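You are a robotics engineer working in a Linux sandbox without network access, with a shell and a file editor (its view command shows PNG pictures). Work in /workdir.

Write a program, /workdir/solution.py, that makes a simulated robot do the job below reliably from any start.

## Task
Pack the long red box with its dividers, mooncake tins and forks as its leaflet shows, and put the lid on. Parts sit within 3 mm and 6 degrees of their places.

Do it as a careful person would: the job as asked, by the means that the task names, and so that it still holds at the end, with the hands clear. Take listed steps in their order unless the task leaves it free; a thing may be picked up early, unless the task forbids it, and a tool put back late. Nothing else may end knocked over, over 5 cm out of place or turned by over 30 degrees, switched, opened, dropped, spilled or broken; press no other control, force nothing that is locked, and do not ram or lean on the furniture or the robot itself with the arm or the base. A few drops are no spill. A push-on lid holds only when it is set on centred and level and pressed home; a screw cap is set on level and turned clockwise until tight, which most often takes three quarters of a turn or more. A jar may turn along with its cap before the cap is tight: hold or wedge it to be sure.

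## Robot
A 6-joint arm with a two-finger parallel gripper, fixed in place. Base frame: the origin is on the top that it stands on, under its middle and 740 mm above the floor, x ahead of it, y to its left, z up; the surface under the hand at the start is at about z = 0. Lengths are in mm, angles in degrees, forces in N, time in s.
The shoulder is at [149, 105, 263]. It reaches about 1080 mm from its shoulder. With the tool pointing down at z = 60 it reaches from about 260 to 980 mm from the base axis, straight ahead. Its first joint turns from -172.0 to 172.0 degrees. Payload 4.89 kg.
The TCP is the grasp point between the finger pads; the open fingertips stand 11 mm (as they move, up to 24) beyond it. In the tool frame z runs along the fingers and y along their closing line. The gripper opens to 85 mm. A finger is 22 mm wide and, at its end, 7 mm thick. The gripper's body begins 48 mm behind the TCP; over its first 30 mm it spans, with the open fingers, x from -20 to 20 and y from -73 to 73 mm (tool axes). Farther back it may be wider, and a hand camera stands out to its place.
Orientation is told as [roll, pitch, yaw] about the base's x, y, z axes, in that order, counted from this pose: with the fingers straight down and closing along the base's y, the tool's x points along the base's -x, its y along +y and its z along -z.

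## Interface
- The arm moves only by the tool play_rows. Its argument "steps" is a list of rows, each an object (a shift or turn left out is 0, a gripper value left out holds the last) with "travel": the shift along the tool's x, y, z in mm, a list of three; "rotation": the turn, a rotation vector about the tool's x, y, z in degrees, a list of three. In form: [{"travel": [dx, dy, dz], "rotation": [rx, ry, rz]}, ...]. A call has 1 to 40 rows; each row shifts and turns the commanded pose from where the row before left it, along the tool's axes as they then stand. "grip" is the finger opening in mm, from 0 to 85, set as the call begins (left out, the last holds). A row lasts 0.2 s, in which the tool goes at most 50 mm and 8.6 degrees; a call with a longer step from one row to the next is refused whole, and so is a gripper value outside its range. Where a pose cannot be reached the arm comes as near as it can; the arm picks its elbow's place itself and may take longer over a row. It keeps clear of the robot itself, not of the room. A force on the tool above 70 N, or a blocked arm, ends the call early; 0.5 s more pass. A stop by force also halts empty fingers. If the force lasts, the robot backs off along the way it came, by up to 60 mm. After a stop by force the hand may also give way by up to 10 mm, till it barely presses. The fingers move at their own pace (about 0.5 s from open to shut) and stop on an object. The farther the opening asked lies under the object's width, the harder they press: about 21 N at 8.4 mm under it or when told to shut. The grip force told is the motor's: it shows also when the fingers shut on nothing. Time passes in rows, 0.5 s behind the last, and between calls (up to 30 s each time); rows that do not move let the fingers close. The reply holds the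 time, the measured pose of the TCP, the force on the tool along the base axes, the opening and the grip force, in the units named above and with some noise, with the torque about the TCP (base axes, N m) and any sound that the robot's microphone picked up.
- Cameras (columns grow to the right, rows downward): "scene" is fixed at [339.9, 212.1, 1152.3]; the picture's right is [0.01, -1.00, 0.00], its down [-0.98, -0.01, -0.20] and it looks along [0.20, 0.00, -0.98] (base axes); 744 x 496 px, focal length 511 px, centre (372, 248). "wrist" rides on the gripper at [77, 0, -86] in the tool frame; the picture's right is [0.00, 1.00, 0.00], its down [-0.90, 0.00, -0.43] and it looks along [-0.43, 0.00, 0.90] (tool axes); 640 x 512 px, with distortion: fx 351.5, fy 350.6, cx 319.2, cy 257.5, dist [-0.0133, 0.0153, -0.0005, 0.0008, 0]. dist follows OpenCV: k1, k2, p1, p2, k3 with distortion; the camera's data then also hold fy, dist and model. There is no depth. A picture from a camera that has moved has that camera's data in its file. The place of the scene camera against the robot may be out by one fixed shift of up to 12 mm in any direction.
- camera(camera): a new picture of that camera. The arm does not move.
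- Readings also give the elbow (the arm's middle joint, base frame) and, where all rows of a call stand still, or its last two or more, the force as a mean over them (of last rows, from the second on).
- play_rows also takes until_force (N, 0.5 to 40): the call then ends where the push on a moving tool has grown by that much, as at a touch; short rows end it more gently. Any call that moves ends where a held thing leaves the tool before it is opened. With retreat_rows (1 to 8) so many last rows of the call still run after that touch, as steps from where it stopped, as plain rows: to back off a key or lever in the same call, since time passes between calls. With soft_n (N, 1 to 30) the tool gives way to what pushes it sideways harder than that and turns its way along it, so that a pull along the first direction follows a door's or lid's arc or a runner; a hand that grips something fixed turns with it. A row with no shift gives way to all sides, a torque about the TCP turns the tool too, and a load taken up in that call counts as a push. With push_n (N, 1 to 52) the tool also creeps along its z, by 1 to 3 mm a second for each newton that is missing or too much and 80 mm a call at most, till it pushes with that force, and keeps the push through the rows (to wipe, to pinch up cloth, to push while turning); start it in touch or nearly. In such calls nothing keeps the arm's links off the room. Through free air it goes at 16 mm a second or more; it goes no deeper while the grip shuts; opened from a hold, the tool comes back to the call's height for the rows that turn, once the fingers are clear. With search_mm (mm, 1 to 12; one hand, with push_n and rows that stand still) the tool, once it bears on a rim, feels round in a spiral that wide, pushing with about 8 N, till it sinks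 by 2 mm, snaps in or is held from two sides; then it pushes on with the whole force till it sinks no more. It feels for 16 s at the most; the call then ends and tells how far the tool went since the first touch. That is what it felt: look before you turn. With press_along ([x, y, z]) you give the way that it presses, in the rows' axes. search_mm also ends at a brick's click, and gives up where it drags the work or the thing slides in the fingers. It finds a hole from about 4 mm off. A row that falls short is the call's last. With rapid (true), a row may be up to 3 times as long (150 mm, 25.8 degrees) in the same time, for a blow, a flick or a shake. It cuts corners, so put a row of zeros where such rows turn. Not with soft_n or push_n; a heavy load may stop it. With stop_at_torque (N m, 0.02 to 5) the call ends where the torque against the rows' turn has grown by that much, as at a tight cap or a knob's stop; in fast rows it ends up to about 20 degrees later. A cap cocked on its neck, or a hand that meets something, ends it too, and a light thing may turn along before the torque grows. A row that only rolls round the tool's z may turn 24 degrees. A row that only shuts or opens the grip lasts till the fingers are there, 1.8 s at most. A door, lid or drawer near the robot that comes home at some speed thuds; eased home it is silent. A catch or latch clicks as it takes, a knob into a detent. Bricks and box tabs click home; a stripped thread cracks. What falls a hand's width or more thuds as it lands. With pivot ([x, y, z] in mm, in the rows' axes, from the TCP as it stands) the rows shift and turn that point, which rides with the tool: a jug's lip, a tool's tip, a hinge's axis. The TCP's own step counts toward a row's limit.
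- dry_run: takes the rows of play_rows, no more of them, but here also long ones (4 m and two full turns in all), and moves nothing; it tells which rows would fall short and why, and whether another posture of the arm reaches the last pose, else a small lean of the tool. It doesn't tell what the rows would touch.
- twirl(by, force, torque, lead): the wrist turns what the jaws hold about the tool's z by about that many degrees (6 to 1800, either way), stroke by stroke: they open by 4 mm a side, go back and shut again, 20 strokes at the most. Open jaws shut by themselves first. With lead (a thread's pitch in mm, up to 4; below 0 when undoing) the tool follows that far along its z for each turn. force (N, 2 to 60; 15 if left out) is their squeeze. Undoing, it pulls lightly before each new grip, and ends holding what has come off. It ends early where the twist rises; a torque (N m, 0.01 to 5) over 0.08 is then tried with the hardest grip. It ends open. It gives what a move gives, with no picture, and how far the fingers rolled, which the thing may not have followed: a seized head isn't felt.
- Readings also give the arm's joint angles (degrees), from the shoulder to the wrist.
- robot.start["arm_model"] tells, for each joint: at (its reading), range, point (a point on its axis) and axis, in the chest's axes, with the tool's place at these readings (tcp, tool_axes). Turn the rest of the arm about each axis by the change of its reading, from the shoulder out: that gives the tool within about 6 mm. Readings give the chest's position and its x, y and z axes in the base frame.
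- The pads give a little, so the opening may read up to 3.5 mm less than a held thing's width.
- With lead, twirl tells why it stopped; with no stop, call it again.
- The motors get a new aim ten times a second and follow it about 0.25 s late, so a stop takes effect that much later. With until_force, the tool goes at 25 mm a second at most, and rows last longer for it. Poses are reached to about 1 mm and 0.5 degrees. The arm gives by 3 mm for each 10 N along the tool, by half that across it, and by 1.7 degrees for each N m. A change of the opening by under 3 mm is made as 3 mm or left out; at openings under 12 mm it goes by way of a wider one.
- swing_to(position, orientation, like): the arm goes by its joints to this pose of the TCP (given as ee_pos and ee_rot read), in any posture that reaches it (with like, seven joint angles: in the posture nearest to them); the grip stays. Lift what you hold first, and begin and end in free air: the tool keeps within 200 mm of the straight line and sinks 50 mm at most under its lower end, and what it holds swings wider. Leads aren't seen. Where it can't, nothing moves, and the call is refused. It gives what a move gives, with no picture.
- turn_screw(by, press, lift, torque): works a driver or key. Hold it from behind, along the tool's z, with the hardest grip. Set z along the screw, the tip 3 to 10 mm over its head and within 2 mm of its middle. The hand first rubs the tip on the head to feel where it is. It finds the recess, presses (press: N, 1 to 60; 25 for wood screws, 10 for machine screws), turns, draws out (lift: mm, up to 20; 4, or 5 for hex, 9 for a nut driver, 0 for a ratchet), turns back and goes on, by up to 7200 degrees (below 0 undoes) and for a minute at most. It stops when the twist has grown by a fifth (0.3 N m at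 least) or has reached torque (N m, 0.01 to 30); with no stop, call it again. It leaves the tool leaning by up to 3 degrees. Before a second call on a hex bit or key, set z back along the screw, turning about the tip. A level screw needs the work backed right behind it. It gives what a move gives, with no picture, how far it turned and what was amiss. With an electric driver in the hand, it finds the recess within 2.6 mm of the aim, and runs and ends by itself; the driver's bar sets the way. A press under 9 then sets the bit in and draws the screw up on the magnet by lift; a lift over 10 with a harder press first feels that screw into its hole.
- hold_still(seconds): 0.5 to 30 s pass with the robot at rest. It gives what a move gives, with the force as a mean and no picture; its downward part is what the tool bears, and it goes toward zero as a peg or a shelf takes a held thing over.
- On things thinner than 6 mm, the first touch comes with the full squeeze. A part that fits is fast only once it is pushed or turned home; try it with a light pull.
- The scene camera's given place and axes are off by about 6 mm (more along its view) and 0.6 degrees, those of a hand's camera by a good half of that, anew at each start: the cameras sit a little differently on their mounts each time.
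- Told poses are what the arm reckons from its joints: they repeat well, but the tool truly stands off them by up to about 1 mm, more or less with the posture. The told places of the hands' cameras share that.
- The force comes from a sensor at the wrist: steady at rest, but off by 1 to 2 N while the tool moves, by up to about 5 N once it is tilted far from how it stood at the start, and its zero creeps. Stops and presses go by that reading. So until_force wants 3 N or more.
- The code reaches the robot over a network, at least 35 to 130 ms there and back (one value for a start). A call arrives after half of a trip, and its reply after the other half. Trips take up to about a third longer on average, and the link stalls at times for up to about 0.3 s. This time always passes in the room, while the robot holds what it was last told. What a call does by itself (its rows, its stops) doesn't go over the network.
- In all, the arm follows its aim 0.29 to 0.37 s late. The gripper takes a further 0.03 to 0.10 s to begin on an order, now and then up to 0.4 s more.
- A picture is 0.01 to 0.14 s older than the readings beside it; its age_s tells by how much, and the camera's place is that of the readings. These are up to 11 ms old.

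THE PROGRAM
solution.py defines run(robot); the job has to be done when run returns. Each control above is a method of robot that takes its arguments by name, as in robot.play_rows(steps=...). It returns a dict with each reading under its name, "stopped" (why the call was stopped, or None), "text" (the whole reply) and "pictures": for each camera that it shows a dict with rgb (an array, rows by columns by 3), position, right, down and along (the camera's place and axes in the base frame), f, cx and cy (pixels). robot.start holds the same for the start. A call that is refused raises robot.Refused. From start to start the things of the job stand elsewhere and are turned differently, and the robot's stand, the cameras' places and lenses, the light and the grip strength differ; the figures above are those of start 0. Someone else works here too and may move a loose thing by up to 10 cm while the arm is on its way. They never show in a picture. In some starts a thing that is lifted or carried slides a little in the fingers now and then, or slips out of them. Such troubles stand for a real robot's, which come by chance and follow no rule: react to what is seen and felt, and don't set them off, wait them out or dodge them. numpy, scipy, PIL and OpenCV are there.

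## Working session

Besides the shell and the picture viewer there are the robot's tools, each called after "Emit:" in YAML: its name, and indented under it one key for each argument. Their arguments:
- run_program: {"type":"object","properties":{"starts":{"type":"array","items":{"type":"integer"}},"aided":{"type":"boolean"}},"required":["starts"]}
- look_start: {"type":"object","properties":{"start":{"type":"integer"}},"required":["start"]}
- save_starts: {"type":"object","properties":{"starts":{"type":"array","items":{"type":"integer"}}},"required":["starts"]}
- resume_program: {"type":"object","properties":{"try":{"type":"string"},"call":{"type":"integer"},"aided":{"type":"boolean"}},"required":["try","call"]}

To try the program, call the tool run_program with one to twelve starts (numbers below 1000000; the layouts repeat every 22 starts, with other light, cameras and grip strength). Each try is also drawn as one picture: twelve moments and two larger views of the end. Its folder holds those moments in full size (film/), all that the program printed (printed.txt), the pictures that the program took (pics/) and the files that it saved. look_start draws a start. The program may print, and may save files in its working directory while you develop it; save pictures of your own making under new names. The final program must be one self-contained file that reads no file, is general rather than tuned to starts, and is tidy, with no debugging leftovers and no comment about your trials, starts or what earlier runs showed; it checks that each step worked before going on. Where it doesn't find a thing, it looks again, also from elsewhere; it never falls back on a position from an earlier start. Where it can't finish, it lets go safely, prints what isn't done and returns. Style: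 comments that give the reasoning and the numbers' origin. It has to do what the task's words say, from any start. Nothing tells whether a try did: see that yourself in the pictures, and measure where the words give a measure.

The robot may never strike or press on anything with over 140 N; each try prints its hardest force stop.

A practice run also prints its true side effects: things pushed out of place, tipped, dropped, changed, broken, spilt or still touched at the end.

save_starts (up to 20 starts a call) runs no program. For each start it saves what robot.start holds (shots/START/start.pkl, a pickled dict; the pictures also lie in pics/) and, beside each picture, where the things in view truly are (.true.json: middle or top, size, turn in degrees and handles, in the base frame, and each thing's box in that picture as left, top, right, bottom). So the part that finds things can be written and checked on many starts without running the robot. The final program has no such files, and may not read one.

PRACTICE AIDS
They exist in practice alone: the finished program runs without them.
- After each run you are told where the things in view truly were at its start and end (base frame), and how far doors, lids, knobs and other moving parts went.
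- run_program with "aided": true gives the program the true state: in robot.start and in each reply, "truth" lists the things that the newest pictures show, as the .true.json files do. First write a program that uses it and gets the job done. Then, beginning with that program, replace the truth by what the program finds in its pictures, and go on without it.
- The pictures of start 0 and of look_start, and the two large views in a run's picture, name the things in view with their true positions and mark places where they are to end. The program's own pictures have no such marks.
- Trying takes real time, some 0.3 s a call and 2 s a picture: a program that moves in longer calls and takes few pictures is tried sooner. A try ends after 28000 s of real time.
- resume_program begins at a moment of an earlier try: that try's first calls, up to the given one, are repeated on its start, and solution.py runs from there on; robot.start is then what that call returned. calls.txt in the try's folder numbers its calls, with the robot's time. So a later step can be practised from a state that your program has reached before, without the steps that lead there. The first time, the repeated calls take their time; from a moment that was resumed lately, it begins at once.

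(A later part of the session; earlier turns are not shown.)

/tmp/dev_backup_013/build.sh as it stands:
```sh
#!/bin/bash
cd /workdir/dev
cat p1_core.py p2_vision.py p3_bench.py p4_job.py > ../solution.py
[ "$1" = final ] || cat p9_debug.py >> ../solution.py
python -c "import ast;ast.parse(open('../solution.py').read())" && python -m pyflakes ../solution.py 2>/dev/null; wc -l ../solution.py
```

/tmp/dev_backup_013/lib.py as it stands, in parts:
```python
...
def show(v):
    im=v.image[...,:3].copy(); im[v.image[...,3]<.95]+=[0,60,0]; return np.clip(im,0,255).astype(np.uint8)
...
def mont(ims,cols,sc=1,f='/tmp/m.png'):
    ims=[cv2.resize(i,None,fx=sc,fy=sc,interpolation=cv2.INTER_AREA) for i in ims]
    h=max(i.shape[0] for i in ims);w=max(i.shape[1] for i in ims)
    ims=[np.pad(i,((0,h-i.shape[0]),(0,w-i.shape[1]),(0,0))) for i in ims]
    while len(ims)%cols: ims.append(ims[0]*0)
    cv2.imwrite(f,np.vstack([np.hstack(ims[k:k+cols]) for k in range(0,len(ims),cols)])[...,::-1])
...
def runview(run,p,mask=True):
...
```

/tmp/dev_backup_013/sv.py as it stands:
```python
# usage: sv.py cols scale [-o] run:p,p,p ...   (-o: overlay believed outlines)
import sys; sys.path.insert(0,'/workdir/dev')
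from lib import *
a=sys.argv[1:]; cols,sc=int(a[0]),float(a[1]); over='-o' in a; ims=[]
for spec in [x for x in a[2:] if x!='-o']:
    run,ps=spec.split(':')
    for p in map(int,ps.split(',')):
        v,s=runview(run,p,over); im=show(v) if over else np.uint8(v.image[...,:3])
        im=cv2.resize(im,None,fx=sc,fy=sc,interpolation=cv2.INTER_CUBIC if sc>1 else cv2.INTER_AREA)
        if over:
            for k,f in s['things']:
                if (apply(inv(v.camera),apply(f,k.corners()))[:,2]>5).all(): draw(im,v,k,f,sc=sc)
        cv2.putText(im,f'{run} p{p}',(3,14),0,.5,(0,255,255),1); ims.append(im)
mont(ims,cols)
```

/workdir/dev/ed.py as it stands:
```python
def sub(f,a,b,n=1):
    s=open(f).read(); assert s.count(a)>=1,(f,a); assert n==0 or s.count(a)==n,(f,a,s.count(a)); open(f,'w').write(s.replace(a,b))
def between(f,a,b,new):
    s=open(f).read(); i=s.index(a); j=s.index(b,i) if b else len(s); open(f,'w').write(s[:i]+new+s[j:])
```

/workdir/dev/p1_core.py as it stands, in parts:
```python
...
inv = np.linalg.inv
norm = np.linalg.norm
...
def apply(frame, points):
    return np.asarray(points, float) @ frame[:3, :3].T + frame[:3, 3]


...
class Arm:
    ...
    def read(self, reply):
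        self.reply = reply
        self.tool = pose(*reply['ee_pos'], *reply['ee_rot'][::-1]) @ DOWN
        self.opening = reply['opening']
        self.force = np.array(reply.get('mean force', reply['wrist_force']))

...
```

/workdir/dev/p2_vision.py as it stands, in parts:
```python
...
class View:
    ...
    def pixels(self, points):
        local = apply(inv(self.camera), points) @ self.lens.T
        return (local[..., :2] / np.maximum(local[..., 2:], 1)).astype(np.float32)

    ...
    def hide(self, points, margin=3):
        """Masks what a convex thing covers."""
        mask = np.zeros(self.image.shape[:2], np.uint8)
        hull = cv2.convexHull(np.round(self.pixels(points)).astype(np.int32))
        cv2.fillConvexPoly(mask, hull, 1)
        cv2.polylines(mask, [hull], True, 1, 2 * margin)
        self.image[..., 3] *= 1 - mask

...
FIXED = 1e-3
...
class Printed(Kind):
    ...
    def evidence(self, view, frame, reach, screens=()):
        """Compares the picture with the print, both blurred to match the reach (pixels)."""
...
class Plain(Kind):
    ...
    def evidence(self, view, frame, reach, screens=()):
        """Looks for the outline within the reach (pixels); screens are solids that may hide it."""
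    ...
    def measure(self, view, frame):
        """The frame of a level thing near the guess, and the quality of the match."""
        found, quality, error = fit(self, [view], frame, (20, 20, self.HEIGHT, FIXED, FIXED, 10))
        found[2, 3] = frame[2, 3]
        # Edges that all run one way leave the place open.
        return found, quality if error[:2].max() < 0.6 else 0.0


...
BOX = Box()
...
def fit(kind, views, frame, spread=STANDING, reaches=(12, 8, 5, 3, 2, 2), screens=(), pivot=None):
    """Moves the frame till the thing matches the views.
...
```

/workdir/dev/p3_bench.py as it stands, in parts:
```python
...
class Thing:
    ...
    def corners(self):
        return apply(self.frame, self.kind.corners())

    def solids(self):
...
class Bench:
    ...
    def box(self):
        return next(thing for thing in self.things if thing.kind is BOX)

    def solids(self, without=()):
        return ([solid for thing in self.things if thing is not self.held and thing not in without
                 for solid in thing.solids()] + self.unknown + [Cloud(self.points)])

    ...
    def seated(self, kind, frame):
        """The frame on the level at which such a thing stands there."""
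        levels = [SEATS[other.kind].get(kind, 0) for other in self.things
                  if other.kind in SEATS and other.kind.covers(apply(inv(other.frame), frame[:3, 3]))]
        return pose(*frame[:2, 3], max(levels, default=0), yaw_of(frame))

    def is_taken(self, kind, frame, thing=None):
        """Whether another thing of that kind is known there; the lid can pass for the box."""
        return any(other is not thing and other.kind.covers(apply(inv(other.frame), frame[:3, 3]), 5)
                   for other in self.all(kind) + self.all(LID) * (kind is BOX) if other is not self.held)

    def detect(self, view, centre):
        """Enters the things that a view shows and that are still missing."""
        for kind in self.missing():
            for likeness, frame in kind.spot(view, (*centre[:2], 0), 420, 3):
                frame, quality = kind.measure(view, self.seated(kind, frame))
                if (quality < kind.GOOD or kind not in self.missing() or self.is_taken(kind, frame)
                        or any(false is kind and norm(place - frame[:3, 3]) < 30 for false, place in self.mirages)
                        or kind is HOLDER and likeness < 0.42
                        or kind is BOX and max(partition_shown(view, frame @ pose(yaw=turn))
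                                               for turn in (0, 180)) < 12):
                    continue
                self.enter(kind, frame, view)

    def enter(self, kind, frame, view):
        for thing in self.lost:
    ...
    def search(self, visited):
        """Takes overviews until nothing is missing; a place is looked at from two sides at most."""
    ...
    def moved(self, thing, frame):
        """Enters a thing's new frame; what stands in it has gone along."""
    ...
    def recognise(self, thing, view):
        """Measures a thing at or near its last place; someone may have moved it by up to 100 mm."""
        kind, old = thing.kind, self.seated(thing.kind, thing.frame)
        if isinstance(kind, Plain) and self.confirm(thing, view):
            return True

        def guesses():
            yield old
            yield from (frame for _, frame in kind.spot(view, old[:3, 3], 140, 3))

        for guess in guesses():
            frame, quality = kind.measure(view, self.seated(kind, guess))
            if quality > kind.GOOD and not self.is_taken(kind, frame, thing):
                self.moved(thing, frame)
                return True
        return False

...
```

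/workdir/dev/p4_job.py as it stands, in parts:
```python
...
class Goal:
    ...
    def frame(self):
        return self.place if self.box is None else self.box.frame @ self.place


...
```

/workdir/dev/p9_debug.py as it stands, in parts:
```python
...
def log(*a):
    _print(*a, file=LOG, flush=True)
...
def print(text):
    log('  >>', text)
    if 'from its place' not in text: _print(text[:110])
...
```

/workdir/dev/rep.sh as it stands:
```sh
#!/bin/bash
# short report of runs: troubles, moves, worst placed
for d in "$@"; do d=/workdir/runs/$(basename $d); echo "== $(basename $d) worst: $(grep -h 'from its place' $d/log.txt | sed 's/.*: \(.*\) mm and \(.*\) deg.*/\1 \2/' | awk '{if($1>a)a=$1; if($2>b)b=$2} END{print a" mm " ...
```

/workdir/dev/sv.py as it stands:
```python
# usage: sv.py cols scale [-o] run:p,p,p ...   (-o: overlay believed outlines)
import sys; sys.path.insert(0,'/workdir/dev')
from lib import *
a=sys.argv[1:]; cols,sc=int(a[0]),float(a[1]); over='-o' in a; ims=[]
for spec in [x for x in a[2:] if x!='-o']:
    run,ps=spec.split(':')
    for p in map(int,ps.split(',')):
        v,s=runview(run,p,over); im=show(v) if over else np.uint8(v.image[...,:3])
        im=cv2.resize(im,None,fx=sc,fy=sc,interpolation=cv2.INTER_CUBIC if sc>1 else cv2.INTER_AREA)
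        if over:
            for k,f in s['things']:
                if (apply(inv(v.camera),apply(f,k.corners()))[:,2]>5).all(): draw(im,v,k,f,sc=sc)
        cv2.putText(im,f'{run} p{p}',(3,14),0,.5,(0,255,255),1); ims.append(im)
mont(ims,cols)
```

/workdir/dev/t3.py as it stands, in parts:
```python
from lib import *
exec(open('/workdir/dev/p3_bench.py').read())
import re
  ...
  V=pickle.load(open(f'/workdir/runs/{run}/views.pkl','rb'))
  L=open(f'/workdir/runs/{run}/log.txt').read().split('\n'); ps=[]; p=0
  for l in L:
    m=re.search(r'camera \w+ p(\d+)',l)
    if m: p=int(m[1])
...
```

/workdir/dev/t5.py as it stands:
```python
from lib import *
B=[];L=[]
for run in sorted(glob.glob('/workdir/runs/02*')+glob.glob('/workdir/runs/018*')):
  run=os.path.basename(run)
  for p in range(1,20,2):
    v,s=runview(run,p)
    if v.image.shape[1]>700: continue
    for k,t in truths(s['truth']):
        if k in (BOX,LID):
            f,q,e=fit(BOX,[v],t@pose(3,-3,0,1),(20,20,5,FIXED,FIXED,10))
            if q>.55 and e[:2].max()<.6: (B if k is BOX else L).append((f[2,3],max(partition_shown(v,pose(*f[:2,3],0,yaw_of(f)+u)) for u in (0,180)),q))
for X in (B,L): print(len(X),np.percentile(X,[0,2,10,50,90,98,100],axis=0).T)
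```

```bash
cd /workdir/dev && python - <<'E'
from ed import *
sub('p2_vision.py','''        found, quality, error = fit(self, [view], frame, (20, 20, self.HEIGHT, FIXED, FIXED, 10))
        found[2, 3] = frame[2, 3]
        # Edges that all run one way leave the place open.
        return found, quality''','''        frame, quality, error = fit(self, [view], frame, (20, 20, self.HEIGHT, FIXED, FIXED, 10))
        # Edges that all run one way leave the place open.
        return frame, quality''')
sub('p3_bench.py',"self.enter(kind, frame, view)\n\n","self.enter(kind, self.seated(kind, frame), view)\n\n")
sub('p3_bench.py',"""not self.is_taken(kind, frame, thing):
                self.moved(thing, frame)""","""not self.is_taken(kind, frame, thing):
                self.moved(thing, self.seated(kind, frame))""")
E
sed -i 's/partition_shown(v,pose(\*f\[:2,3\],0,yaw_of(f)+u))/partition_shown(v,f@pose(yaw=u))/' t5.py; python t5.py; ./build.sh
```

```text
81 [[-9.8  -9.69 -7.28 -1.51  2.58  4.24  5.2 ]
 [-0.46  0.    0.   49.68 73.77 88.55 95.38]
 [ 0.69  0.8   0.98  0.99  1.    1.    1.  ]]
86 [[-37.33 -32.6  -11.09  21.72  31.75  35.35  35.8 ]
 [ -2.22  -1.96  -1.11   0.     0.     0.     0.09]
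 [  0.59   0.67   0.72   0.87   0.97   0.98   0.99]]
1866 ../solution.py
```

Emit:
run_program:
  starts: [14,22,23,24,25,26,28,29,30,31]
  aided: true

```text
start 14: the program ran to its end; ended at 805 s after 436 calls; force stops 0; side effects: none; picture: runs/021_start14/film.png
truly, at the start (base frame, mm): long red box middle [450.0, 269.0, 17.0], turned -174.0 degrees; long gold divider middle [373.0, -30.0, 18.0], turned -50.0 degrees; short gold divider middle [298.0, 6.0, 18.0], turned -50.0 degrees; short gold divider middle [394.0, -110.0, 18.0], turned -50.0 degrees; short gold divider middle [367.0, -132.0, 18.0], turned -50.0 degrees; fork carton middle [267.0, -20.0, 28.0], turned -140.0 degrees; red mooncake tin middle [779.0, 242.0, 21.0], turned 105.0 degrees; red mooncake tin middle [992.0, 284.0, 21.0], turned 28.0 degrees; gold mooncake tin middle [567.0, 476.0, 21.0], turned 93.0 degrees; gold mooncake tin middle [873.0, 377.0, 21.0], turned -43.0 degrees; green mooncake tin middle [928.0, 92.0, 21.0], turned 164.0 degrees; green mooncake tin middle [931.0, 223.0, 21.0], turned 72.0 degrees; blue mooncake tin middle [681.0, 412.0, 21.0], turned 78.0 degrees; blue mooncake tin middle [720.0, 318.0, 21.0], turned 84.0 degrees; long red lid middle [614.0, 49.0, 32.0], turned -142.0 degrees; lantern post middle [347.0, -233.0, 53.0], turned -135.0 degrees
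truly, at the end (base frame, mm): long red lid middle [450.0, 271.0, 44.0], turned -174.0 degrees; divider holder middle [341.0, -56.0, 7.0], turned -140.0 degrees
The box is packed and its lid is on.

start 22: the program ran to its end; ended at 438 s after 265 calls; force stops 0; side effects: none; picture: runs/021_start22/film.png
truly, at the start (base frame, mm): long red box middle [456.0, 212.0, 17.0], turned -139.0 degrees; long gold divider middle [324.0, -121.0, 18.0], turned -36.0 degrees; short gold divider middle [243.0, -106.0, 18.0], turned -36.0 degrees; short gold divider middle [365.0, -193.0, 18.0], turned -36.0 degrees; short gold divider middle [345.0, -222.0, 18.0], turned -36.0 degrees; fork carton middle [355.0, -7.0, 19.0], turned -84.0 degrees; red mooncake tin middle [719.0, 235.0, 21.0], turned 99.0 degrees; red mooncake tin middle [758.0, 329.0, 21.0], turned 136.0 degrees; gold mooncake tin middle [555.0, 476.0, 21.0], turned 153.0 degrees; gold mooncake tin middle [742.0, 489.0, 21.0], turned -62.0 degrees; green mooncake tin middle [936.0, 322.0, 21.0], turned 33.0 degrees; green mooncake tin middle [822.0, 285.0, 21.0], turned 153.0 degrees; blue mooncake tin middle [804.0, 170.0, 21.0], turned 85.0 degrees; blue mooncake tin middle [1013.0, 226.0, 21.0], turned 84.0 degrees; long red lid middle [588.0, -30.0, 32.0], turned -142.0 degrees; gift set leaflet middle [758.0, -169.0, 133.0], turned -133.0 degrees
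truly, at the end (base frame, mm): long red box middle [455.0, 215.0, 17.0], turned -139.0 degrees; long gold divider middle [467.0, 225.0, 19.0], turned -139.0 degrees; short gold divider middle [516.0, 268.0, 19.0], turned -50.0 degrees; short gold divider middle [466.0, 225.0, 19.0], turned -49.0 degrees; short gold divider middle [418.0, 183.0, 19.0], turned -49.0 degrees; fork carton middle [355.0, -7.0, 19.0], turned -84.0 degrees; red mooncake tin middle [719.0, 235.0, 21.0], turned 99.0 degrees; red mooncake tin middle [758.0, 329.0, 21.0], turned 136.0 degrees; gold mooncake tin middle [465.0, 179.0, 27.0], turned -139.0 degrees; gold mooncake tin middle [742.0, 489.0, 21.0], turned -62.0 degrees; green mooncake tin middle [936.0, 322.0, 21.0], turned 33.0 degrees; green mooncake tin middle [822.0, 285.0, 21.0], turned 153.0 degrees; blue mooncake tin middle [1013.0, 226.0, 21.0], turned 84.0 degrees; long red lid middle [588.0, -30.0, 32.0], turned -142.0 degrees
Trying again: the gold tin is not where it was
Trying again: the gold tin is not where it was
Trying again: the gold tin is not where it was
Trying again: the gold tin is not where it was
Trying again: the gold tin is not where it was
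Trying again: the gold tin is not where it was
Trying again: the gold tin is not where it was
Trying again: the gold tin is not where it was
Not done: the gold tin could not be put in its place. Still to pack: gold tin, red tin, red tin, blue tin, blu

start 23: the program ran to its end; ended at 850 s after 471 calls; force stops 0; side effects: none; picture: runs/021_start23/film.png
truly, at the start (base frame, mm): long red box middle [483.0, 330.0, 17.0], turned -45.0 degrees; long gold divider middle [441.0, -54.0, 18.0], turned -43.0 degrees; short gold divider middle [362.0, -28.0, 18.0], turned -43.0 degrees; short gold divider middle [472.0, -131.0, 18.0], turned -43.0 degrees; short gold divider middle [448.0, -156.0, 18.0], turned -43.0 degrees; fork carton middle [403.0, 126.0, 19.0], turned -146.0 degrees; red mooncake tin middle [789.0, 286.0, 21.0], turned 142.0 degrees; red mooncake tin middle [726.0, 358.0, 21.0], turned -27.0 degrees; gold mooncake tin middle [922.0, 472.0, 21.0], turned 49.0 degrees; gold mooncake tin middle [809.0, 189.0, 21.0], turned 115.0 degrees; green mooncake tin middle [977.0, 132.0, 21.0], turned 136.0 degrees; green mooncake tin middle [1035.0, 284.0, 21.0], turned -74.0 degrees; blue mooncake tin middle [635.0, 448.0, 21.0], turned 77.0 degrees; blue mooncake tin middle [787.0, 451.0, 21.0], turned 30.0 degrees; long red lid middle [669.0, 43.0, 32.0], turned -134.0 degrees; gift set leaflet middle [792.0, -135.0, 133.0], turned -132.0 degrees
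truly, at the end (base frame, mm): long red lid middle [481.0, 327.0, 44.0], turned -45.0 degrees
The box is packed and its lid is on.

start 24: the program ran to its end; ended at 812 s after 459 calls; force stops 0; side effects: none; picture: runs/021_start24/film.png
truly, at the start (base frame, mm): long red box middle [383.0, 166.0, 17.0], turned -60.0 degrees; long gold divider middle [392.0, -138.0, 18.0], turned -52.0 degrees; short gold divider middle [318.0, -101.0, 18.0], turned -52.0 degrees; short gold divider middle [411.0, -218.0, 18.0], turned -52.0 degrees; short gold divider middle [384.0, -240.0, 18.0], turned -52.0 degrees; fork carton middle [287.0, -125.0, 28.0], turned -142.0 degrees; red mooncake tin middle [869.0, 313.0, 21.0], turned 84.0 degrees; red mooncake tin middle [763.0, 511.0, 21.0], turned -8.0 degrees; gold mooncake tin middle [843.0, 143.0, 21.0], turned 160.0 degrees; gold mooncake tin middle [746.0, 268.0, 21.0], turned -92.0 degrees; green mooncake tin middle [1016.0, 245.0, 21.0], turned 161.0 degrees; green mooncake tin middle [579.0, 201.0, 21.0], turned -83.0 degrees; blue mooncake tin middle [956.0, 108.0, 21.0], turned -18.0 degrees; blue mooncake tin middle [736.0, 108.0, 21.0], turned 42.0 degrees; long red lid middle [583.0, -15.0, 32.0], turned -136.0 degrees
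truly, at the end (base frame, mm): long red box middle [380.0, 166.0, 17.0], turned -60.0 degrees; long red lid middle [380.0, 166.0, 44.0], turned -60.0 degrees; divider holder middle [359.0, -164.0, 7.0], turned -142.0 degrees
Trying again: the fingers did not shut on the gold tin
The box is packed and its lid is on.

start 25: the program ran to its end; ended at 844 s after 486 calls; force stops 0; side effects: none; picture: runs/021_start25/film.png
truly, at the start (base frame, mm): long red box middle [570.0, 191.0, 17.0], turned -135.0 degrees; long gold divider middle [445.0, -33.0, 18.0], turned -43.0 degrees; short gold divider middle [366.0, -8.0, 18.0], turned -43.0 degrees; short gold divider middle [476.0, -110.0, 18.0], turned -43.0 degrees; short gold divider middle [452.0, -136.0, 18.0], turned -43.0 degrees; fork carton middle [377.0, 182.0, 19.0], turned 135.0 degrees; red mooncake tin middle [552.0, 352.0, 21.0], turned -29.0 degrees; red mooncake tin middle [672.0, 514.0, 21.0], turned 159.0 degrees; gold mooncake tin middle [680.0, 392.0, 21.0], turned -8.0 degrees; gold mooncake tin middle [866.0, 461.0, 21.0], turned -45.0 degrees; green mooncake tin middle [919.0, 563.0, 21.0], turned -102.0 degrees; green mooncake tin middle [899.0, 371.0, 21.0], turned 66.0 degrees; blue mooncake tin middle [791.0, 331.0, 21.0], turned 69.0 degrees; blue mooncake tin middle [1000.0, 307.0, 21.0], turned -56.0 degrees; long red lid middle [689.0, 67.0, 32.0], turned -135.0 degrees; lantern post middle [382.0, -198.0, 53.0], turned -135.0 degrees
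truly, at the end (base frame, mm): long red box middle [571.0, 190.0, 17.0], turned -135.0 degrees; long red lid middle [571.0, 190.0, 44.0], turned -135.0 degrees; divider holder middle [416.0, -64.0, 7.0], turned -133.0 degrees; gift set leaflet middle [862.0, -46.0, 133.0], turned -140.0 degrees; lantern post middle [283.0, -99.0, 53.0], turned -135.0 degrees; lantern post middle [332.0, -148.0, 53.0], turned -135.0 degrees
Trying again: the short divider caught on something
The box is packed and its lid is on.

start 26: the program ran to its end; ended at 827 s after 444 calls; force stops 0; side effects: none; picture: runs/021_start26/film.png
truly, at the start (base frame, mm): long red box middle [396.0, -155.0, 17.0], turned 7.0 degrees; long gold divider middle [190.0, -375.0, 18.0], turned -87.0 degrees; short gold divider middle [158.0, -452.0, 18.0], turned -87.0 degrees; short gold divider middle [123.0, -453.0, 18.0], turned -87.0 degrees; fork carton middle [45.0, -398.0, 19.0], turned -9.0 degrees; red mooncake tin middle [665.0, -466.0, 21.0], turned -116.0 degrees; red mooncake tin middle [648.0, -237.0, 21.0], turned 2.0 degrees; gold mooncake tin middle [743.0, -71.0, 21.0], turned -147.0 degrees; gold mooncake tin middle [789.0, -369.0, 21.0], turned -41.0 degrees; green mooncake tin middle [514.0, -316.0, 21.0], turned -114.0 degrees; green mooncake tin middle [757.0, -459.0, 21.0], turned 61.0 degrees; blue mooncake tin middle [939.0, -368.0, 21.0], turned -101.0 degrees; blue mooncake tin middle [699.0, -580.0, 21.0], turned -2.0 degrees; long red lid middle [398.0, -449.0, 32.0], turned 177.0 degrees
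truly, at the end (base frame, mm): long red box middle [485.0, -139.0, 17.0], turned 7.0 degrees; long red lid middle [485.0, -139.0, 44.0], turned 7.0 degrees
The box is packed and its lid is on.

start 28: the program ran to its end; ended at 843 s after 466 calls; force stops 0; side effects: none; picture: runs/021_start28/film.png
truly, at the start (base frame, mm): long red box middle [392.0, -59.0, 17.0], turned -39.0 degrees; long gold divider middle [542.0, -222.0, 18.0], turned 49.0 degrees; short gold divider middle [520.0, -302.0, 18.0], turned 49.0 degrees; short gold divider middle [618.0, -188.0, 18.0], turned 49.0 degrees; short gold divider middle [644.0, -211.0, 18.0], turned 49.0 degrees; fork carton middle [550.0, -328.0, 28.0], turned -41.0 degrees; red mooncake tin middle [266.0, 396.0, 21.0], turned -173.0 degrees; red mooncake tin middle [426.0, 266.0, 21.0], turned -66.0 degrees; gold mooncake tin middle [284.0, 140.0, 21.0], turned -131.0 degrees; gold mooncake tin middle [472.0, 484.0, 21.0], turned 129.0 degrees; green mooncake tin middle [404.0, 382.0, 21.0], turned 95.0 degrees; green mooncake tin middle [350.0, 223.0, 21.0], turned 66.0 degrees; blue mooncake tin middle [111.0, 439.0, 21.0], turned -20.0 degrees; blue mooncake tin middle [-33.0, 217.0, 21.0], turned -156.0 degrees; long red lid middle [541.0, 79.0, 32.0], turned -45.0 degrees; gift set leaflet middle [764.0, 161.0, 133.0], turned -38.0 degrees
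truly, at the end (base frame, mm): long red box middle [392.0, -60.0, 17.0], turned -39.0 degrees; long red lid middle [392.0, -61.0, 44.0], turned -39.0 degrees; divider holder middle [574.0, -249.0, 7.0], turned -41.0 degrees; lantern post middle [700.0, -318.0, 53.0], turned -45.0 degrees; gift set leaflet middle [764.0, 161.0, 133.0], turned -38.0 degrees; lantern post middle [750.0, -269.0, 53.0], turned -45.0 degrees
Trying again: the lid is not where it was
The box is packed and its lid is on.

start 29: the program ran to its end; ended at 920 s after 501 calls; force stops 0; side effects: none; picture: runs/021_start29/film.png
truly, at the start (base frame, mm): long red box middle [167.0, 483.0, 17.0], turned 48.0 degrees; long gold divider middle [307.0, 285.0, 18.0], turned -2.0 degrees; short gold divider middle [230.0, 253.0, 18.0], turned -2.0 degrees; short gold divider middle [380.0, 247.0, 18.0], turned -2.0 degrees; short gold divider middle [379.0, 212.0, 18.0], turned -2.0 degrees; fork carton middle [275.0, 143.0, 19.0], turned -93.0 degrees; red mooncake tin middle [445.0, 922.0, 21.0], turned -156.0 degrees; red mooncake tin middle [384.0, 704.0, 21.0], turned -110.0 degrees; gold mooncake tin middle [268.0, 836.0, 21.0], turned 165.0 degrees; gold mooncake tin middle [94.0, 899.0, 21.0], turned 122.0 degrees; green mooncake tin middle [282.0, 746.0, 21.0], turned -31.0 degrees; green mooncake tin middle [278.0, 960.0, 21.0], turned -85.0 degrees; blue mooncake tin middle [580.0, 722.0, 21.0], turned -95.0 degrees; blue mooncake tin middle [85.0, 695.0, 21.0], turned 17.0 degrees; long red lid middle [436.0, 502.0, 32.0], turned -92.0 degrees; gift set leaflet middle [653.0, 447.0, 133.0], turned -91.0 degrees
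truly, at the end (base frame, mm): long red box middle [169.0, 484.0, 17.0], turned 48.0 degrees; long red lid middle [170.0, 484.0, 44.0], turned 48.0 degrees; divider holder middle [305.0, 243.0, 7.0], turned -92.0 degrees
Trying again: a move ended early: stopped in row 5: the held thing left the tool; the commanded pose is now th
Trying again: the red tin is not where it was
Trying again: the lid caught on something
The box is packed and its lid is on.

start 30: the program ran to its end; ended at 879 s after 475 calls; force stops 0; side effects: none; picture: runs/021_start30/film.png
truly, at the start (base frame, mm): long red box middle [504.0, -178.0, 17.0], turned 16.0 degrees; long gold divider middle [261.0, -245.0, 18.0], turned -77.0 degrees; short gold divider middle [210.0, -180.0, 18.0], turned -77.0 degrees; short gold divider middle [244.0, -326.0, 18.0], turned -77.0 degrees; short gold divider middle [210.0, -334.0, 18.0], turned -77.0 degrees; fork carton middle [171.0, -189.0, 28.0], turned -167.0 degrees; red mooncake tin middle [968.0, -141.0, 21.0], turned -28.0 degrees; red mooncake tin middle [691.0, -410.0, 21.0], turned -29.0 degrees; gold mooncake tin middle [768.0, -203.0, 21.0], turned 139.0 degrees; gold mooncake tin middle [858.0, -253.0, 21.0], turned -123.0 degrees; green mooncake tin middle [838.0, -471.0, 21.0], turned -41.0 degrees; green mooncake tin middle [1000.0, -323.0, 21.0], turned -14.0 degrees; blue mooncake tin middle [992.0, -449.0, 21.0], turned -79.0 degrees; blue mooncake tin middle [759.0, -313.0, 21.0], turned -4.0 degrees; long red lid middle [484.0, -440.0, 32.0], turned 180.0 degrees
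truly, at the end (base frame, mm): long red box middle [505.0, -176.0, 17.0], turned 16.0 degrees; long red lid middle [505.0, -177.0, 44.0], turned 16.0 degrees; divider holder middle [220.0, -255.0, 7.0], turned -167.0 degrees
Trying again: the short divider caught on something
Trying again: a move ended early: stopped in row 7: the held thing left the tool; the commanded pose is now th
The box is packed and its lid is on.

start 31: the program ran to its end; ended at 762 s after 434 calls; force stops 0; side effects: none; picture: runs/021_start31/film.png
truly, at the start (base frame, mm): long red box middle [458.0, 226.0, 17.0], turned 142.0 degrees; long gold divider middle [434.0, -52.0, 18.0], turned -55.0 degrees; short gold divider middle [362.0, -11.0, 18.0], turned -55.0 degrees; short gold divider middle [448.0, -134.0, 18.0], turned -55.0 degrees; short gold divider middle [420.0, -154.0, 18.0], turned -55.0 degrees; fork carton middle [329.0, -34.0, 28.0], turned -145.0 degrees; red mooncake tin middle [985.0, 331.0, 21.0], turned -148.0 degrees; red mooncake tin middle [925.0, 424.0, 21.0], turned -133.0 degrees; gold mooncake tin middle [1002.0, 225.0, 21.0], turned -24.0 degrees; gold mooncake tin middle [822.0, 331.0, 21.0], turned 66.0 degrees; green mooncake tin middle [868.0, 248.0, 21.0], turned 12.0 degrees; green mooncake tin middle [758.0, 537.0, 21.0], turned 24.0 degrees; blue mooncake tin middle [556.0, 372.0, 21.0], turned -139.0 degrees; blue mooncake tin middle [939.0, 137.0, 21.0], turned -12.0 degrees; long red lid middle [695.0, 49.0, 32.0], turned -140.0 degrees; divider holder middle [399.0, -76.0, 7.0], turned -145.0 degrees
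truly, at the end (base frame, mm): long red box middle [457.0, 226.0, 17.0], turned 142.0 degrees; long red lid middle [458.0, 226.0, 44.0], turned 142.0 degrees; divider holder middle [399.0, -77.0, 7.0], turned -145.0 degrees; lantern post middle [248.0, -134.0, 53.0], turned -135.0 degrees
Trying again: the green tin caught on something
The box is packed and its lid is on.
```

```bash
cd /workdir/dev && ./rep.sh ../runs/021_start2[2-9] ../runs/021_start3* | grep -v "MOVED.*tin \[ *-\?[0-9]\.[0-9] \+-\?[0-9]\.[0-9] " | cut -c1-110; grep -n -m1 -B9 -A9 TROUBLE ../runs/021_start22/log.txt | cut -c1-130; python an.py 021_start{25,28,29,30,31} | grep -v "lantern\|leaflet" | awk '{k=$5$6$7$8$9$10$11} k!=p{print} {p=k}' | cut -c1-90 | head -40
```

```text
== 021_start22 worst: 1.2 mm 1.0 deg, n=8
40:  MOVED green tin [11.1 -0.8  0.   0.   0.   0.2]
41:  MOVED blue tin [ 4.1 -8.   0.   0.   0.   0.2]
== 021_start23 worst: 2.4 mm 1.5 deg, n=29
== 021_start24 worst: 7.5 mm 2.8 deg, n=30
40:  MOVED divider holder [-3.1  9.4  0.   0.   0.   0.1]
41:  MOVED fork carton [  2.1 -10.1  -0.    0.    0.   -0.2]
153:  TROUBLE in take: the fingers did not shut on the gold tin
158:  MOVED gold tin [17.5 78.5  0.  -0.   0.   7.9]
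== 021_start25 worst: 2.3 mm 4.2 deg, n=30
103:  TROUBLE in put: the short divider caught on something
== 021_start26 worst: 2.1 mm 1.1 deg, n=26
40:  MOVED box [89.4  8.4  0.   0.   0.  -0.1]
== 021_start28 worst: 2.3 mm 2.4 deg, n=30
32:  MOVED box [-9.2 -3.3  0.   0.   0.   0.1]
349:  TROUBLE in take: the lid is not where it was
354:  MOVED lid [-59.7 -37.2   0.    0.    0.    0.4]
== 021_start29 worst: 2.4 mm 1.3 deg, n=29
35:  MOVED box [-10.    0.6   0.    0.    0.   -0. ]
156:  TROUBLE in put: a move ended early: stopped in row 5: the held thing left the tool; the commanded pose i
161:  MOVED gold tin [58.1 -0.   0.   0.   0.   3.2]
197:  TROUBLE in take: the red tin is not where it was
202:  MOVED red tin [-85.4  52.2   0.    0.    0.   -1.4]
369:  TROUBLE in put: the lid caught on something
== 021_start30 worst: 1.9 mm 1.0 deg, n=27
115:  TROUBLE in put: the short divider caught on something
338:  TROUBLE in take: a move ended early: stopped in row 7: the held thing left the tool; the commanded pose 
== 021_start31 worst: 2.2 mm 3.9 deg, n=26
233:  TROUBLE in put: the green tin caught on something
147-    fit[confirm] box q=0.98 d=[ 0.3 -0.2  0.  -0.  -0.  -0. ] sd=[0.1 0.  0.  0.  0.  0. ]
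148-    fit[is_placed] gold tin q=0.96 d=[-0.4  0.3 -0.6  0.2  0.  -0. ] sd=[0.  0.  0.1 0.1 0.1 0. ]
149-  >> gold tin: 1.2 mm and 0.3 degrees from its place
150-pack #200 t=349.6 cpu=34 gold tin mount [ 0.6  3.7  0.9 -0.4 -0.  -0.1]
151-locate #200 t=349.6 cpu=34 gold tin at [741.8 489.1   0. ] yaw -62.6
152-  #202 camera wrist p51
153-take #202 t=353.9 cpu=36 gold tin at [741.6 488.5   0. ] yaw -62.1 hold [ 0.   0.  51.4] yaw -128 lean 0
154-  #205 camera wrist p52
155-    fit[confirm] gold tin q=0.79 d=[-0.3 -0.1  0.  -0.   0.   0.1] sd=[0. 0. 0. 0. 0. 0.]
156:  TROUBLE in take: the gold tin is not where it was
157-  >> Trying again: the gold tin is not where it was
158-recover #205 t=358.4 cpu=36 open 68.0 at [741.3 488.2 101.3]
159-locate #207 t=361.4 cpu=36 gold tin at [741.6 488.5   0. ] yaw -62.1
160-  #210 camera wrist p53
161-take #210 t=364.5 cpu=37 gold tin at [741.5 488.5   0. ] yaw -62.1 hold [ 0.   0.  51.4] yaw -128 lean 0
162-  #213 camera wrist p54
163-    fit[confirm] gold tin q=0.79 d=[-0.3 -0.2  0.  -0.   0.   0.1] sd=[0. 0. 0. 0. 0. 0.]
164-  TROUBLE in take: the gold tin is not where it was
165-  >> Trying again: the gold tin is not where it was
 p 43 t 242.3 held short divider off [ -0.   0. -11.] tilt 1
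 p 44 t 244.3 held short divider off [  1.   0. -12.] tilt 1
 p 47 t 299.5 free short divider off [ 1. -0.  0.] tilt 4
 p 52 t 356.0 free short divider off [ 2. -0.  0.] tilt 4
 p 53 t 357.8 free short divider off [ 0. -1.  0.] tilt 4
 p 54 t 360.3 free short divider off [ 1. -0.  0.] tilt 4
 p 66 t 487.7 free short divider off [ 1. -1.  0.] tilt 4
 p 69 t 526.3 free short divider off [ 0. -0.  0.] tilt 4
 p 70 t 528.5 free short divider off [ 1. -0.  0.] tilt 4
 p 73 t 572.0 free short divider off [ 0. -0.  0.] tilt 4
 p 77 t 615.0 free short divider off [ 1. -0.  0.] tilt 4
 p 81 t 661.6 free short divider off [1. 0. 0.] tilt 4
 p 82 t 671.8 free short divider off [0. 0. 0.] tilt 4
 p 84 t 691.9 held green tin off [-0.  0. -4.] tilt 1
 p 85 t 710.8 free short divider off [0. 0. 0.] tilt 4
 p 86 t 715.6 free short divider off [ 1. -1.  0.] tilt 4
 p 94 t 796.5 free short divider off [ 0. -1.  0.] tilt 4
 p 96 t 801.4 free short divider off [ 0. -0.  0.] tilt 4
 p 99 t 844.4 free short divider off [0. 0. 0.] tilt 4
== 021_start28
 p 87 t 755.9 held fork carton off [-0.  0. -8.] tilt 0
 p 94 t 791.7 free lid off [-58. -37.   0.] tilt 0
== 021_start29
 p 57 t 419.4 free gold tin off [57.  1.  0.] tilt 0
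 p 66 t 524.6 free red tin off [-84.  53.   0.] tilt 0
== 021_start30
 p 47 t 326.8 held short divider off [-2.  0.  2.] tilt 2
 p 65 t 532.0 held red tin off [ 0.  1. -5.] tilt 0
== 021_start31
 p 72 t 601.9 held green tin off [-0. -1. -6.] tilt 0
 p 85 t 737.0 held lid off [-0. -3.  0.] tilt 1
```

```bash
cd /workdir/dev && f() { sed -n "$2p" ../runs/021_start$1/log.txt | grep -v "camera wrist\|^pack" | sed 's/stopped=stopped in//;s/heard=None \[\]//;s/sd=.*//;s/cpu=[0-9]*//' | cut -c1-120; echo; }; f 25 104,138; f 29 358,384;  f 30 104,114; grep -n "3.9 deg" -B14 ../runs/021_start31/log.txt | grep -v "camera wrist" | cut -c1-120 | head -12;  python sv.py 4 0.5 021_start22:52 021_start30:46,47 021_start29:56
```

```text
  >> Trying again: the short divider caught on something
recover #152 t=271.5  open 3.1 at [459.  133.9  99.3]
put #153 t=273.0  open 3.1 grip 19.2
    fit[<genexpr>] short divider q=0.82 d=[ 0.1  0.4 -0.   0.  -0.  -0.1] 
    fit[confirm] box q=0.80 d=[ 0.4  0.6 -0.   0.   0.  -0.2] 
  #163 play_rows t=291.7 pos=[570.2, 212.2, 51.8] open=3.1 F=[0.4, 0.1, 0.9]  row 15: FORCE 
  #164 play_rows t=292.9 pos=[570.3, 212.3, 51.8] open=3.1 F=[1.0, 0.1, 0.1]  row 3: FORCE 
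locate #166 t=296.4  short divider at [581.4 201.3   6. ] yaw -45.1
    fit[confirm] short divider q=0.95 d=[-0.  -0.1  0.   0.  -0.   0.5] 
    fit[confirm] box q=0.99 d=[-0.   0.7 -0.   0.  -0.  -0.2] 
    fit[is_placed] short divider q=0.93 d=[-0.   0.6  0.   2.2  0.   0.2] 
  >> short divider: 0.0 mm and 2.3 degrees from its place
locate #169 t=299.5  short divider at [ 452.8 -135.7    5. ] yaw -43.0
    fit[confirm] short divider q=0.79 d=[-1.5 -0.9 -0.   0.  -0.   0. ] 
take #171 t=302.4  short divider at [ 451.1 -135.3    5. ] yaw -43.0 hold [17.   0.  35.4] yaw 0 lean 0
    fit[confirm] short divider q=1.00 d=[ 0.1  0.2 -0.  -0.   0.  -0. ] 
put #181 t=322.1  open 2.8 grip 19.5
    fit[<genexpr>] short divider q=0.75 d=[ 0.5  0.   0.  -0.   0.  -0. ] 
    fit[confirm] box q=0.72 d=[-0.1 -1.6 -0.   0.   0.   0.5] 
  #194 play_rows t=347.6 pos=[523.5, 167.2, 41.5] open=2.8 F=[0.5, 0.7, 1.0]  row 13: FORCE 
  #195 play_rows t=348.8 pos=[523.9, 167.3, 41.5] open=2.8 F=[0.7, -0.1, 0.2]  row 3: FORCE 
locate #197 t=352.4  short divider at [535.4 156.2   6. ] yaw 135.3
    fit[confirm] short divider q=1.00 d=[-0.   0.5  0.  -0.   0.   0.1] 
    fit[confirm] box q=0.99 d=[-0.1  1.8 -0.   0.  -0.  -0.4] 
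    fit[is_placed] short divider q=1.00 d=[-0.   0.4 -0.   1.2  0.   0.4] 
  >> short divider: 0.6 mm and 1.3 degrees from its place

take #463 t=857.8  lid at [436.9 503.    0. ] yaw -92.2 hold [-0.  -0.  68.9] yaw 90 lean 0
    fit[confirm] lid q=0.93 d=[ 0.   0.2  0.   0.   0.  -0. ] 
put #473 t=873.7  open 27.5 grip 22.8
    fit[<genexpr>] lid q=0.85 d=[ 0.1 -0.7  1.3 -0.   0.3 -0. ] 
    fit[<genexpr>] lid q=0.85 d=[ 0.1 -0.7  6.3 -0.   0.3 -0. ] 
    fit[<genexpr>] lid q=0.52 d=[ 0.1 -8.1  9.5 -8.5 -0.4 -0.2] 
    fit[confirm] box q=1.00 d=[ 0.7 -0.2 -0.   0.  -0.  -0. ] 
  #481 play_rows t=888.9 pos=[170.1, 485.7, 101.7] open=27.5 F=[-1.2, 0.5, -0.2]  row 8: FORCE 
  #482 play_rows t=890.1 pos=[170.1, 485.5, 101.5] open=27.5 F=[-0.8, -0.2, 0.8]  row 3: FORCE 
  TROUBLE in put: the lid caught on something
  >> Trying again: the lid caught on something
recover #483 t=892.2  open 27.5 at [168.1 486.6 140.9]
put #484 t=893.5  open 27.5 grip 22.9
    fit[<genexpr>] lid q=0.87 d=[-0.2  0.9 -0.1  1.4 -0.   0.1] 
    fit[<genexpr>] lid q=0.87 d=[-0.2  0.9  4.9  1.4 -0.   0.1] 
    fit[<genexpr>] lid q=0.54 d=[-0.4 -6.2  8.  -6.9 -0.4 -0.1] 
    fit[confirm] box q=1.00 d=[-0.1  0.1 -0.   0.   0.   0. ] 
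  #492 play_rows t=907.1 pos=[167.7, 487.2, 80.5] open=27.5 F=[-1.4, 0.0, -1.7]  row 20: FORCE 
  #493 play_rows t=908.2 pos=[167.8, 487.2, 80.4] open=27.5 F=[-1.2, -0.1, 0.2]  row 3: FORCE 
  #494 play_rows t=909.7 pos=[167.9, 487.2, 80.4] open=27.5 F=[-1.2, -0.4, 0.7]  row 5: FORCE 
  #495 play_rows t=911.2 pos=[167.8, 487.2, 80.3] open=27.5 F=[-0.9, 0.4, 1.7]  row 5: FORCE 
locate #498 t=916.4  lid at [169.6 485.3  12. ] yaw 47.8
    fit[confirm] box q=0.00 d=[ 0.  0.  0.  0.  0. -0.] 

    fit[confirm] short divider q=1.00 d=[ 0.4  0.1 -0.  -0.   0.  -0. ] 
put #157 t=286.2  open 2.9 grip 37.8
    fit[<genexpr>] short divider q=0.75 d=[-0.2 -1.   0.   0.   0.   0.1] 
    fit[confirm] box q=0.98 d=[-0.1 -0.2 -0.   0.  -0.  -0. ] 
  #170 play_rows t=309.5 pos=[556.8, -180.4, 47.6] open=2.9 F=[0.4, -0.4, 2.7]  row 12: FORCE 
  #171 play_rows t=310.9 pos=[556.5, -180.7, 46.4] open=2.9 F=[0.4, 0.9, 1.7]  row 4: FORCE 
level #172 t=313.6  
  #174 play_rows t=319.6 pos=[381.3, -172.8, 72.9] open=2.9 F=[0.6, -0.3, 1.1]  row 14: FORCE 
  #175 play_rows t=320.8 pos=[381.3, -172.3, 72.6] open=2.9 F=[0.1, -0.4, 2.3]  row 3: FORCE 

205-locate #292 t=511.7 cpu=48 blue tin at [936.9 135.    0. ] yaw -11.6
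207-take #294 t=514.9 cpu=49 blue tin at [938.2 135.8   0. ] yaw -11.7 hold [-0.  -0.  51.4] yaw 53 lean 0
209-    fit[confirm] blue tin q=0.95 d=[ 0.3 -0.2 -0.  -0.   0.   0. ] sd=[0. 0. 0. 0. 0. 0.]
210-put #304 t=532.6 cpu=49 open 51.2 grip 20.6
212-    fit[<genexpr>] blue tin q=0.94 d=[ 0.7  1.6 -0.2  0.5 -0.1 -0.2] sd=[0. 0. 0. 0. 0. 0.]
213-    fit[<genexpr>] blue tin q=0.94 d=[ 0.8  1.6  4.8  0.5 -0.1 -0.2] sd=[0. 0. 0. 0. 0. 0.]
214-    fit[confirm] box q=0.99 d=[-0.3  0.3 -0.  -0.  -0.  -0.1] sd=[0.1 0.  0.  0.  0.  0. ]
215-locate #314 t=553.4 cpu=49 blue tin at [413.  300.5   6. ] yaw 141.5
217-    fit[confirm] box q=1.00 d=[ 0.1 -0.2  0.   0.  -0.   0. ] sd=[0.  0.1 0.  0.  0.  0. ]
218-    fit[is_placed] blue tin q=0.92 d=[ 0.   0.5 -0.1  0.5 -0.1 -0. ] sd=[0.  0.  0.1 0.1 0.1 0. ]
219:  >> blue tin: 0.7 mm and 3.9 degrees from its place
```

View /tmp/m.png

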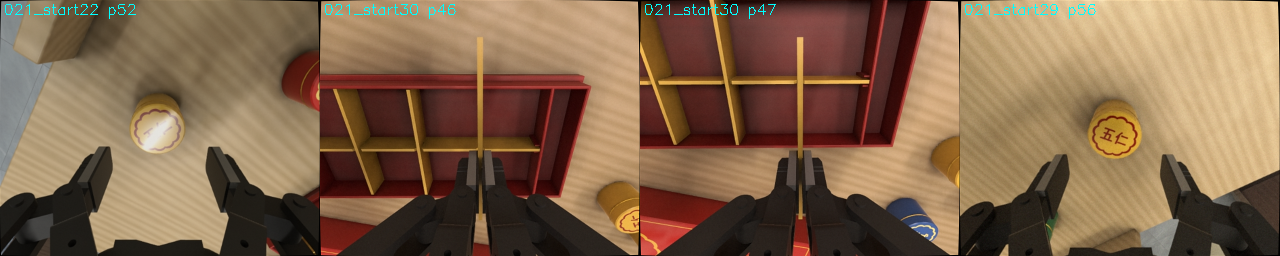

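```bash
cd /workdir/dev && cat > t6.py <<'E'
from lib import *
exec(open('/workdir/dev/p3_bench.py').read())
import re
ims=[]
for run in sys.argv[1:]:
  run=os.path.basename(run)
  L=open(f'/workdir/runs/{run}/log.txt').read().split('\n'); ps=[]; p=0; on=False
  for l in L:
    m=re.search(r'camera \w+ p(\d+)',l)
    if m: p=int(m[1])
    on|=l.startswith('pack')
    m=re.search(r'fit\[confirm\] box q=(\S+)',l)
    if on and m and .3<float(m[1])<.83 and p not in ps: ps.append(p)
  for p in ps[:2]:
    v,s=runview(run,p)
    T=[Thing(k,f) for k,f in s['things']]; box=[t for t in T if t.kind is BOX][0]
    if s['held']: v.hide(T[s['held'][0]].corners())
    scr=[so for u in T if u is not box and norm(u.position-box.position)<300 for so in u.solids()]
    f,q,e=fit(BOX,[v],box.frame,(4,4,FIXED,FIXED,FIXED,2),(7,4,3,2,2),scr)
    pts,n,off,q=BOX.evidence(v,f,4,scr); im=show(v)
    for (x,y),o in zip(v.pixels(apply(f,pts)),off): cv2.circle(im,(int(x),int(y)),2,(0,255,0) if abs(o)<1 else (0,0,255) if o>0 else (255,255,0),-1)
    cv2.putText(im,f'{run} {p} q{q:.2f} {(inv(box.frame)@f)[:2,3]}',(5,500),0,.7,(0,255,255),2); ims.append(im)
print(len(ims)); mont(ims[:6],3,.75)
E
python t6.py ../runs/021_* ../runs/020_*
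```

```text
10
```

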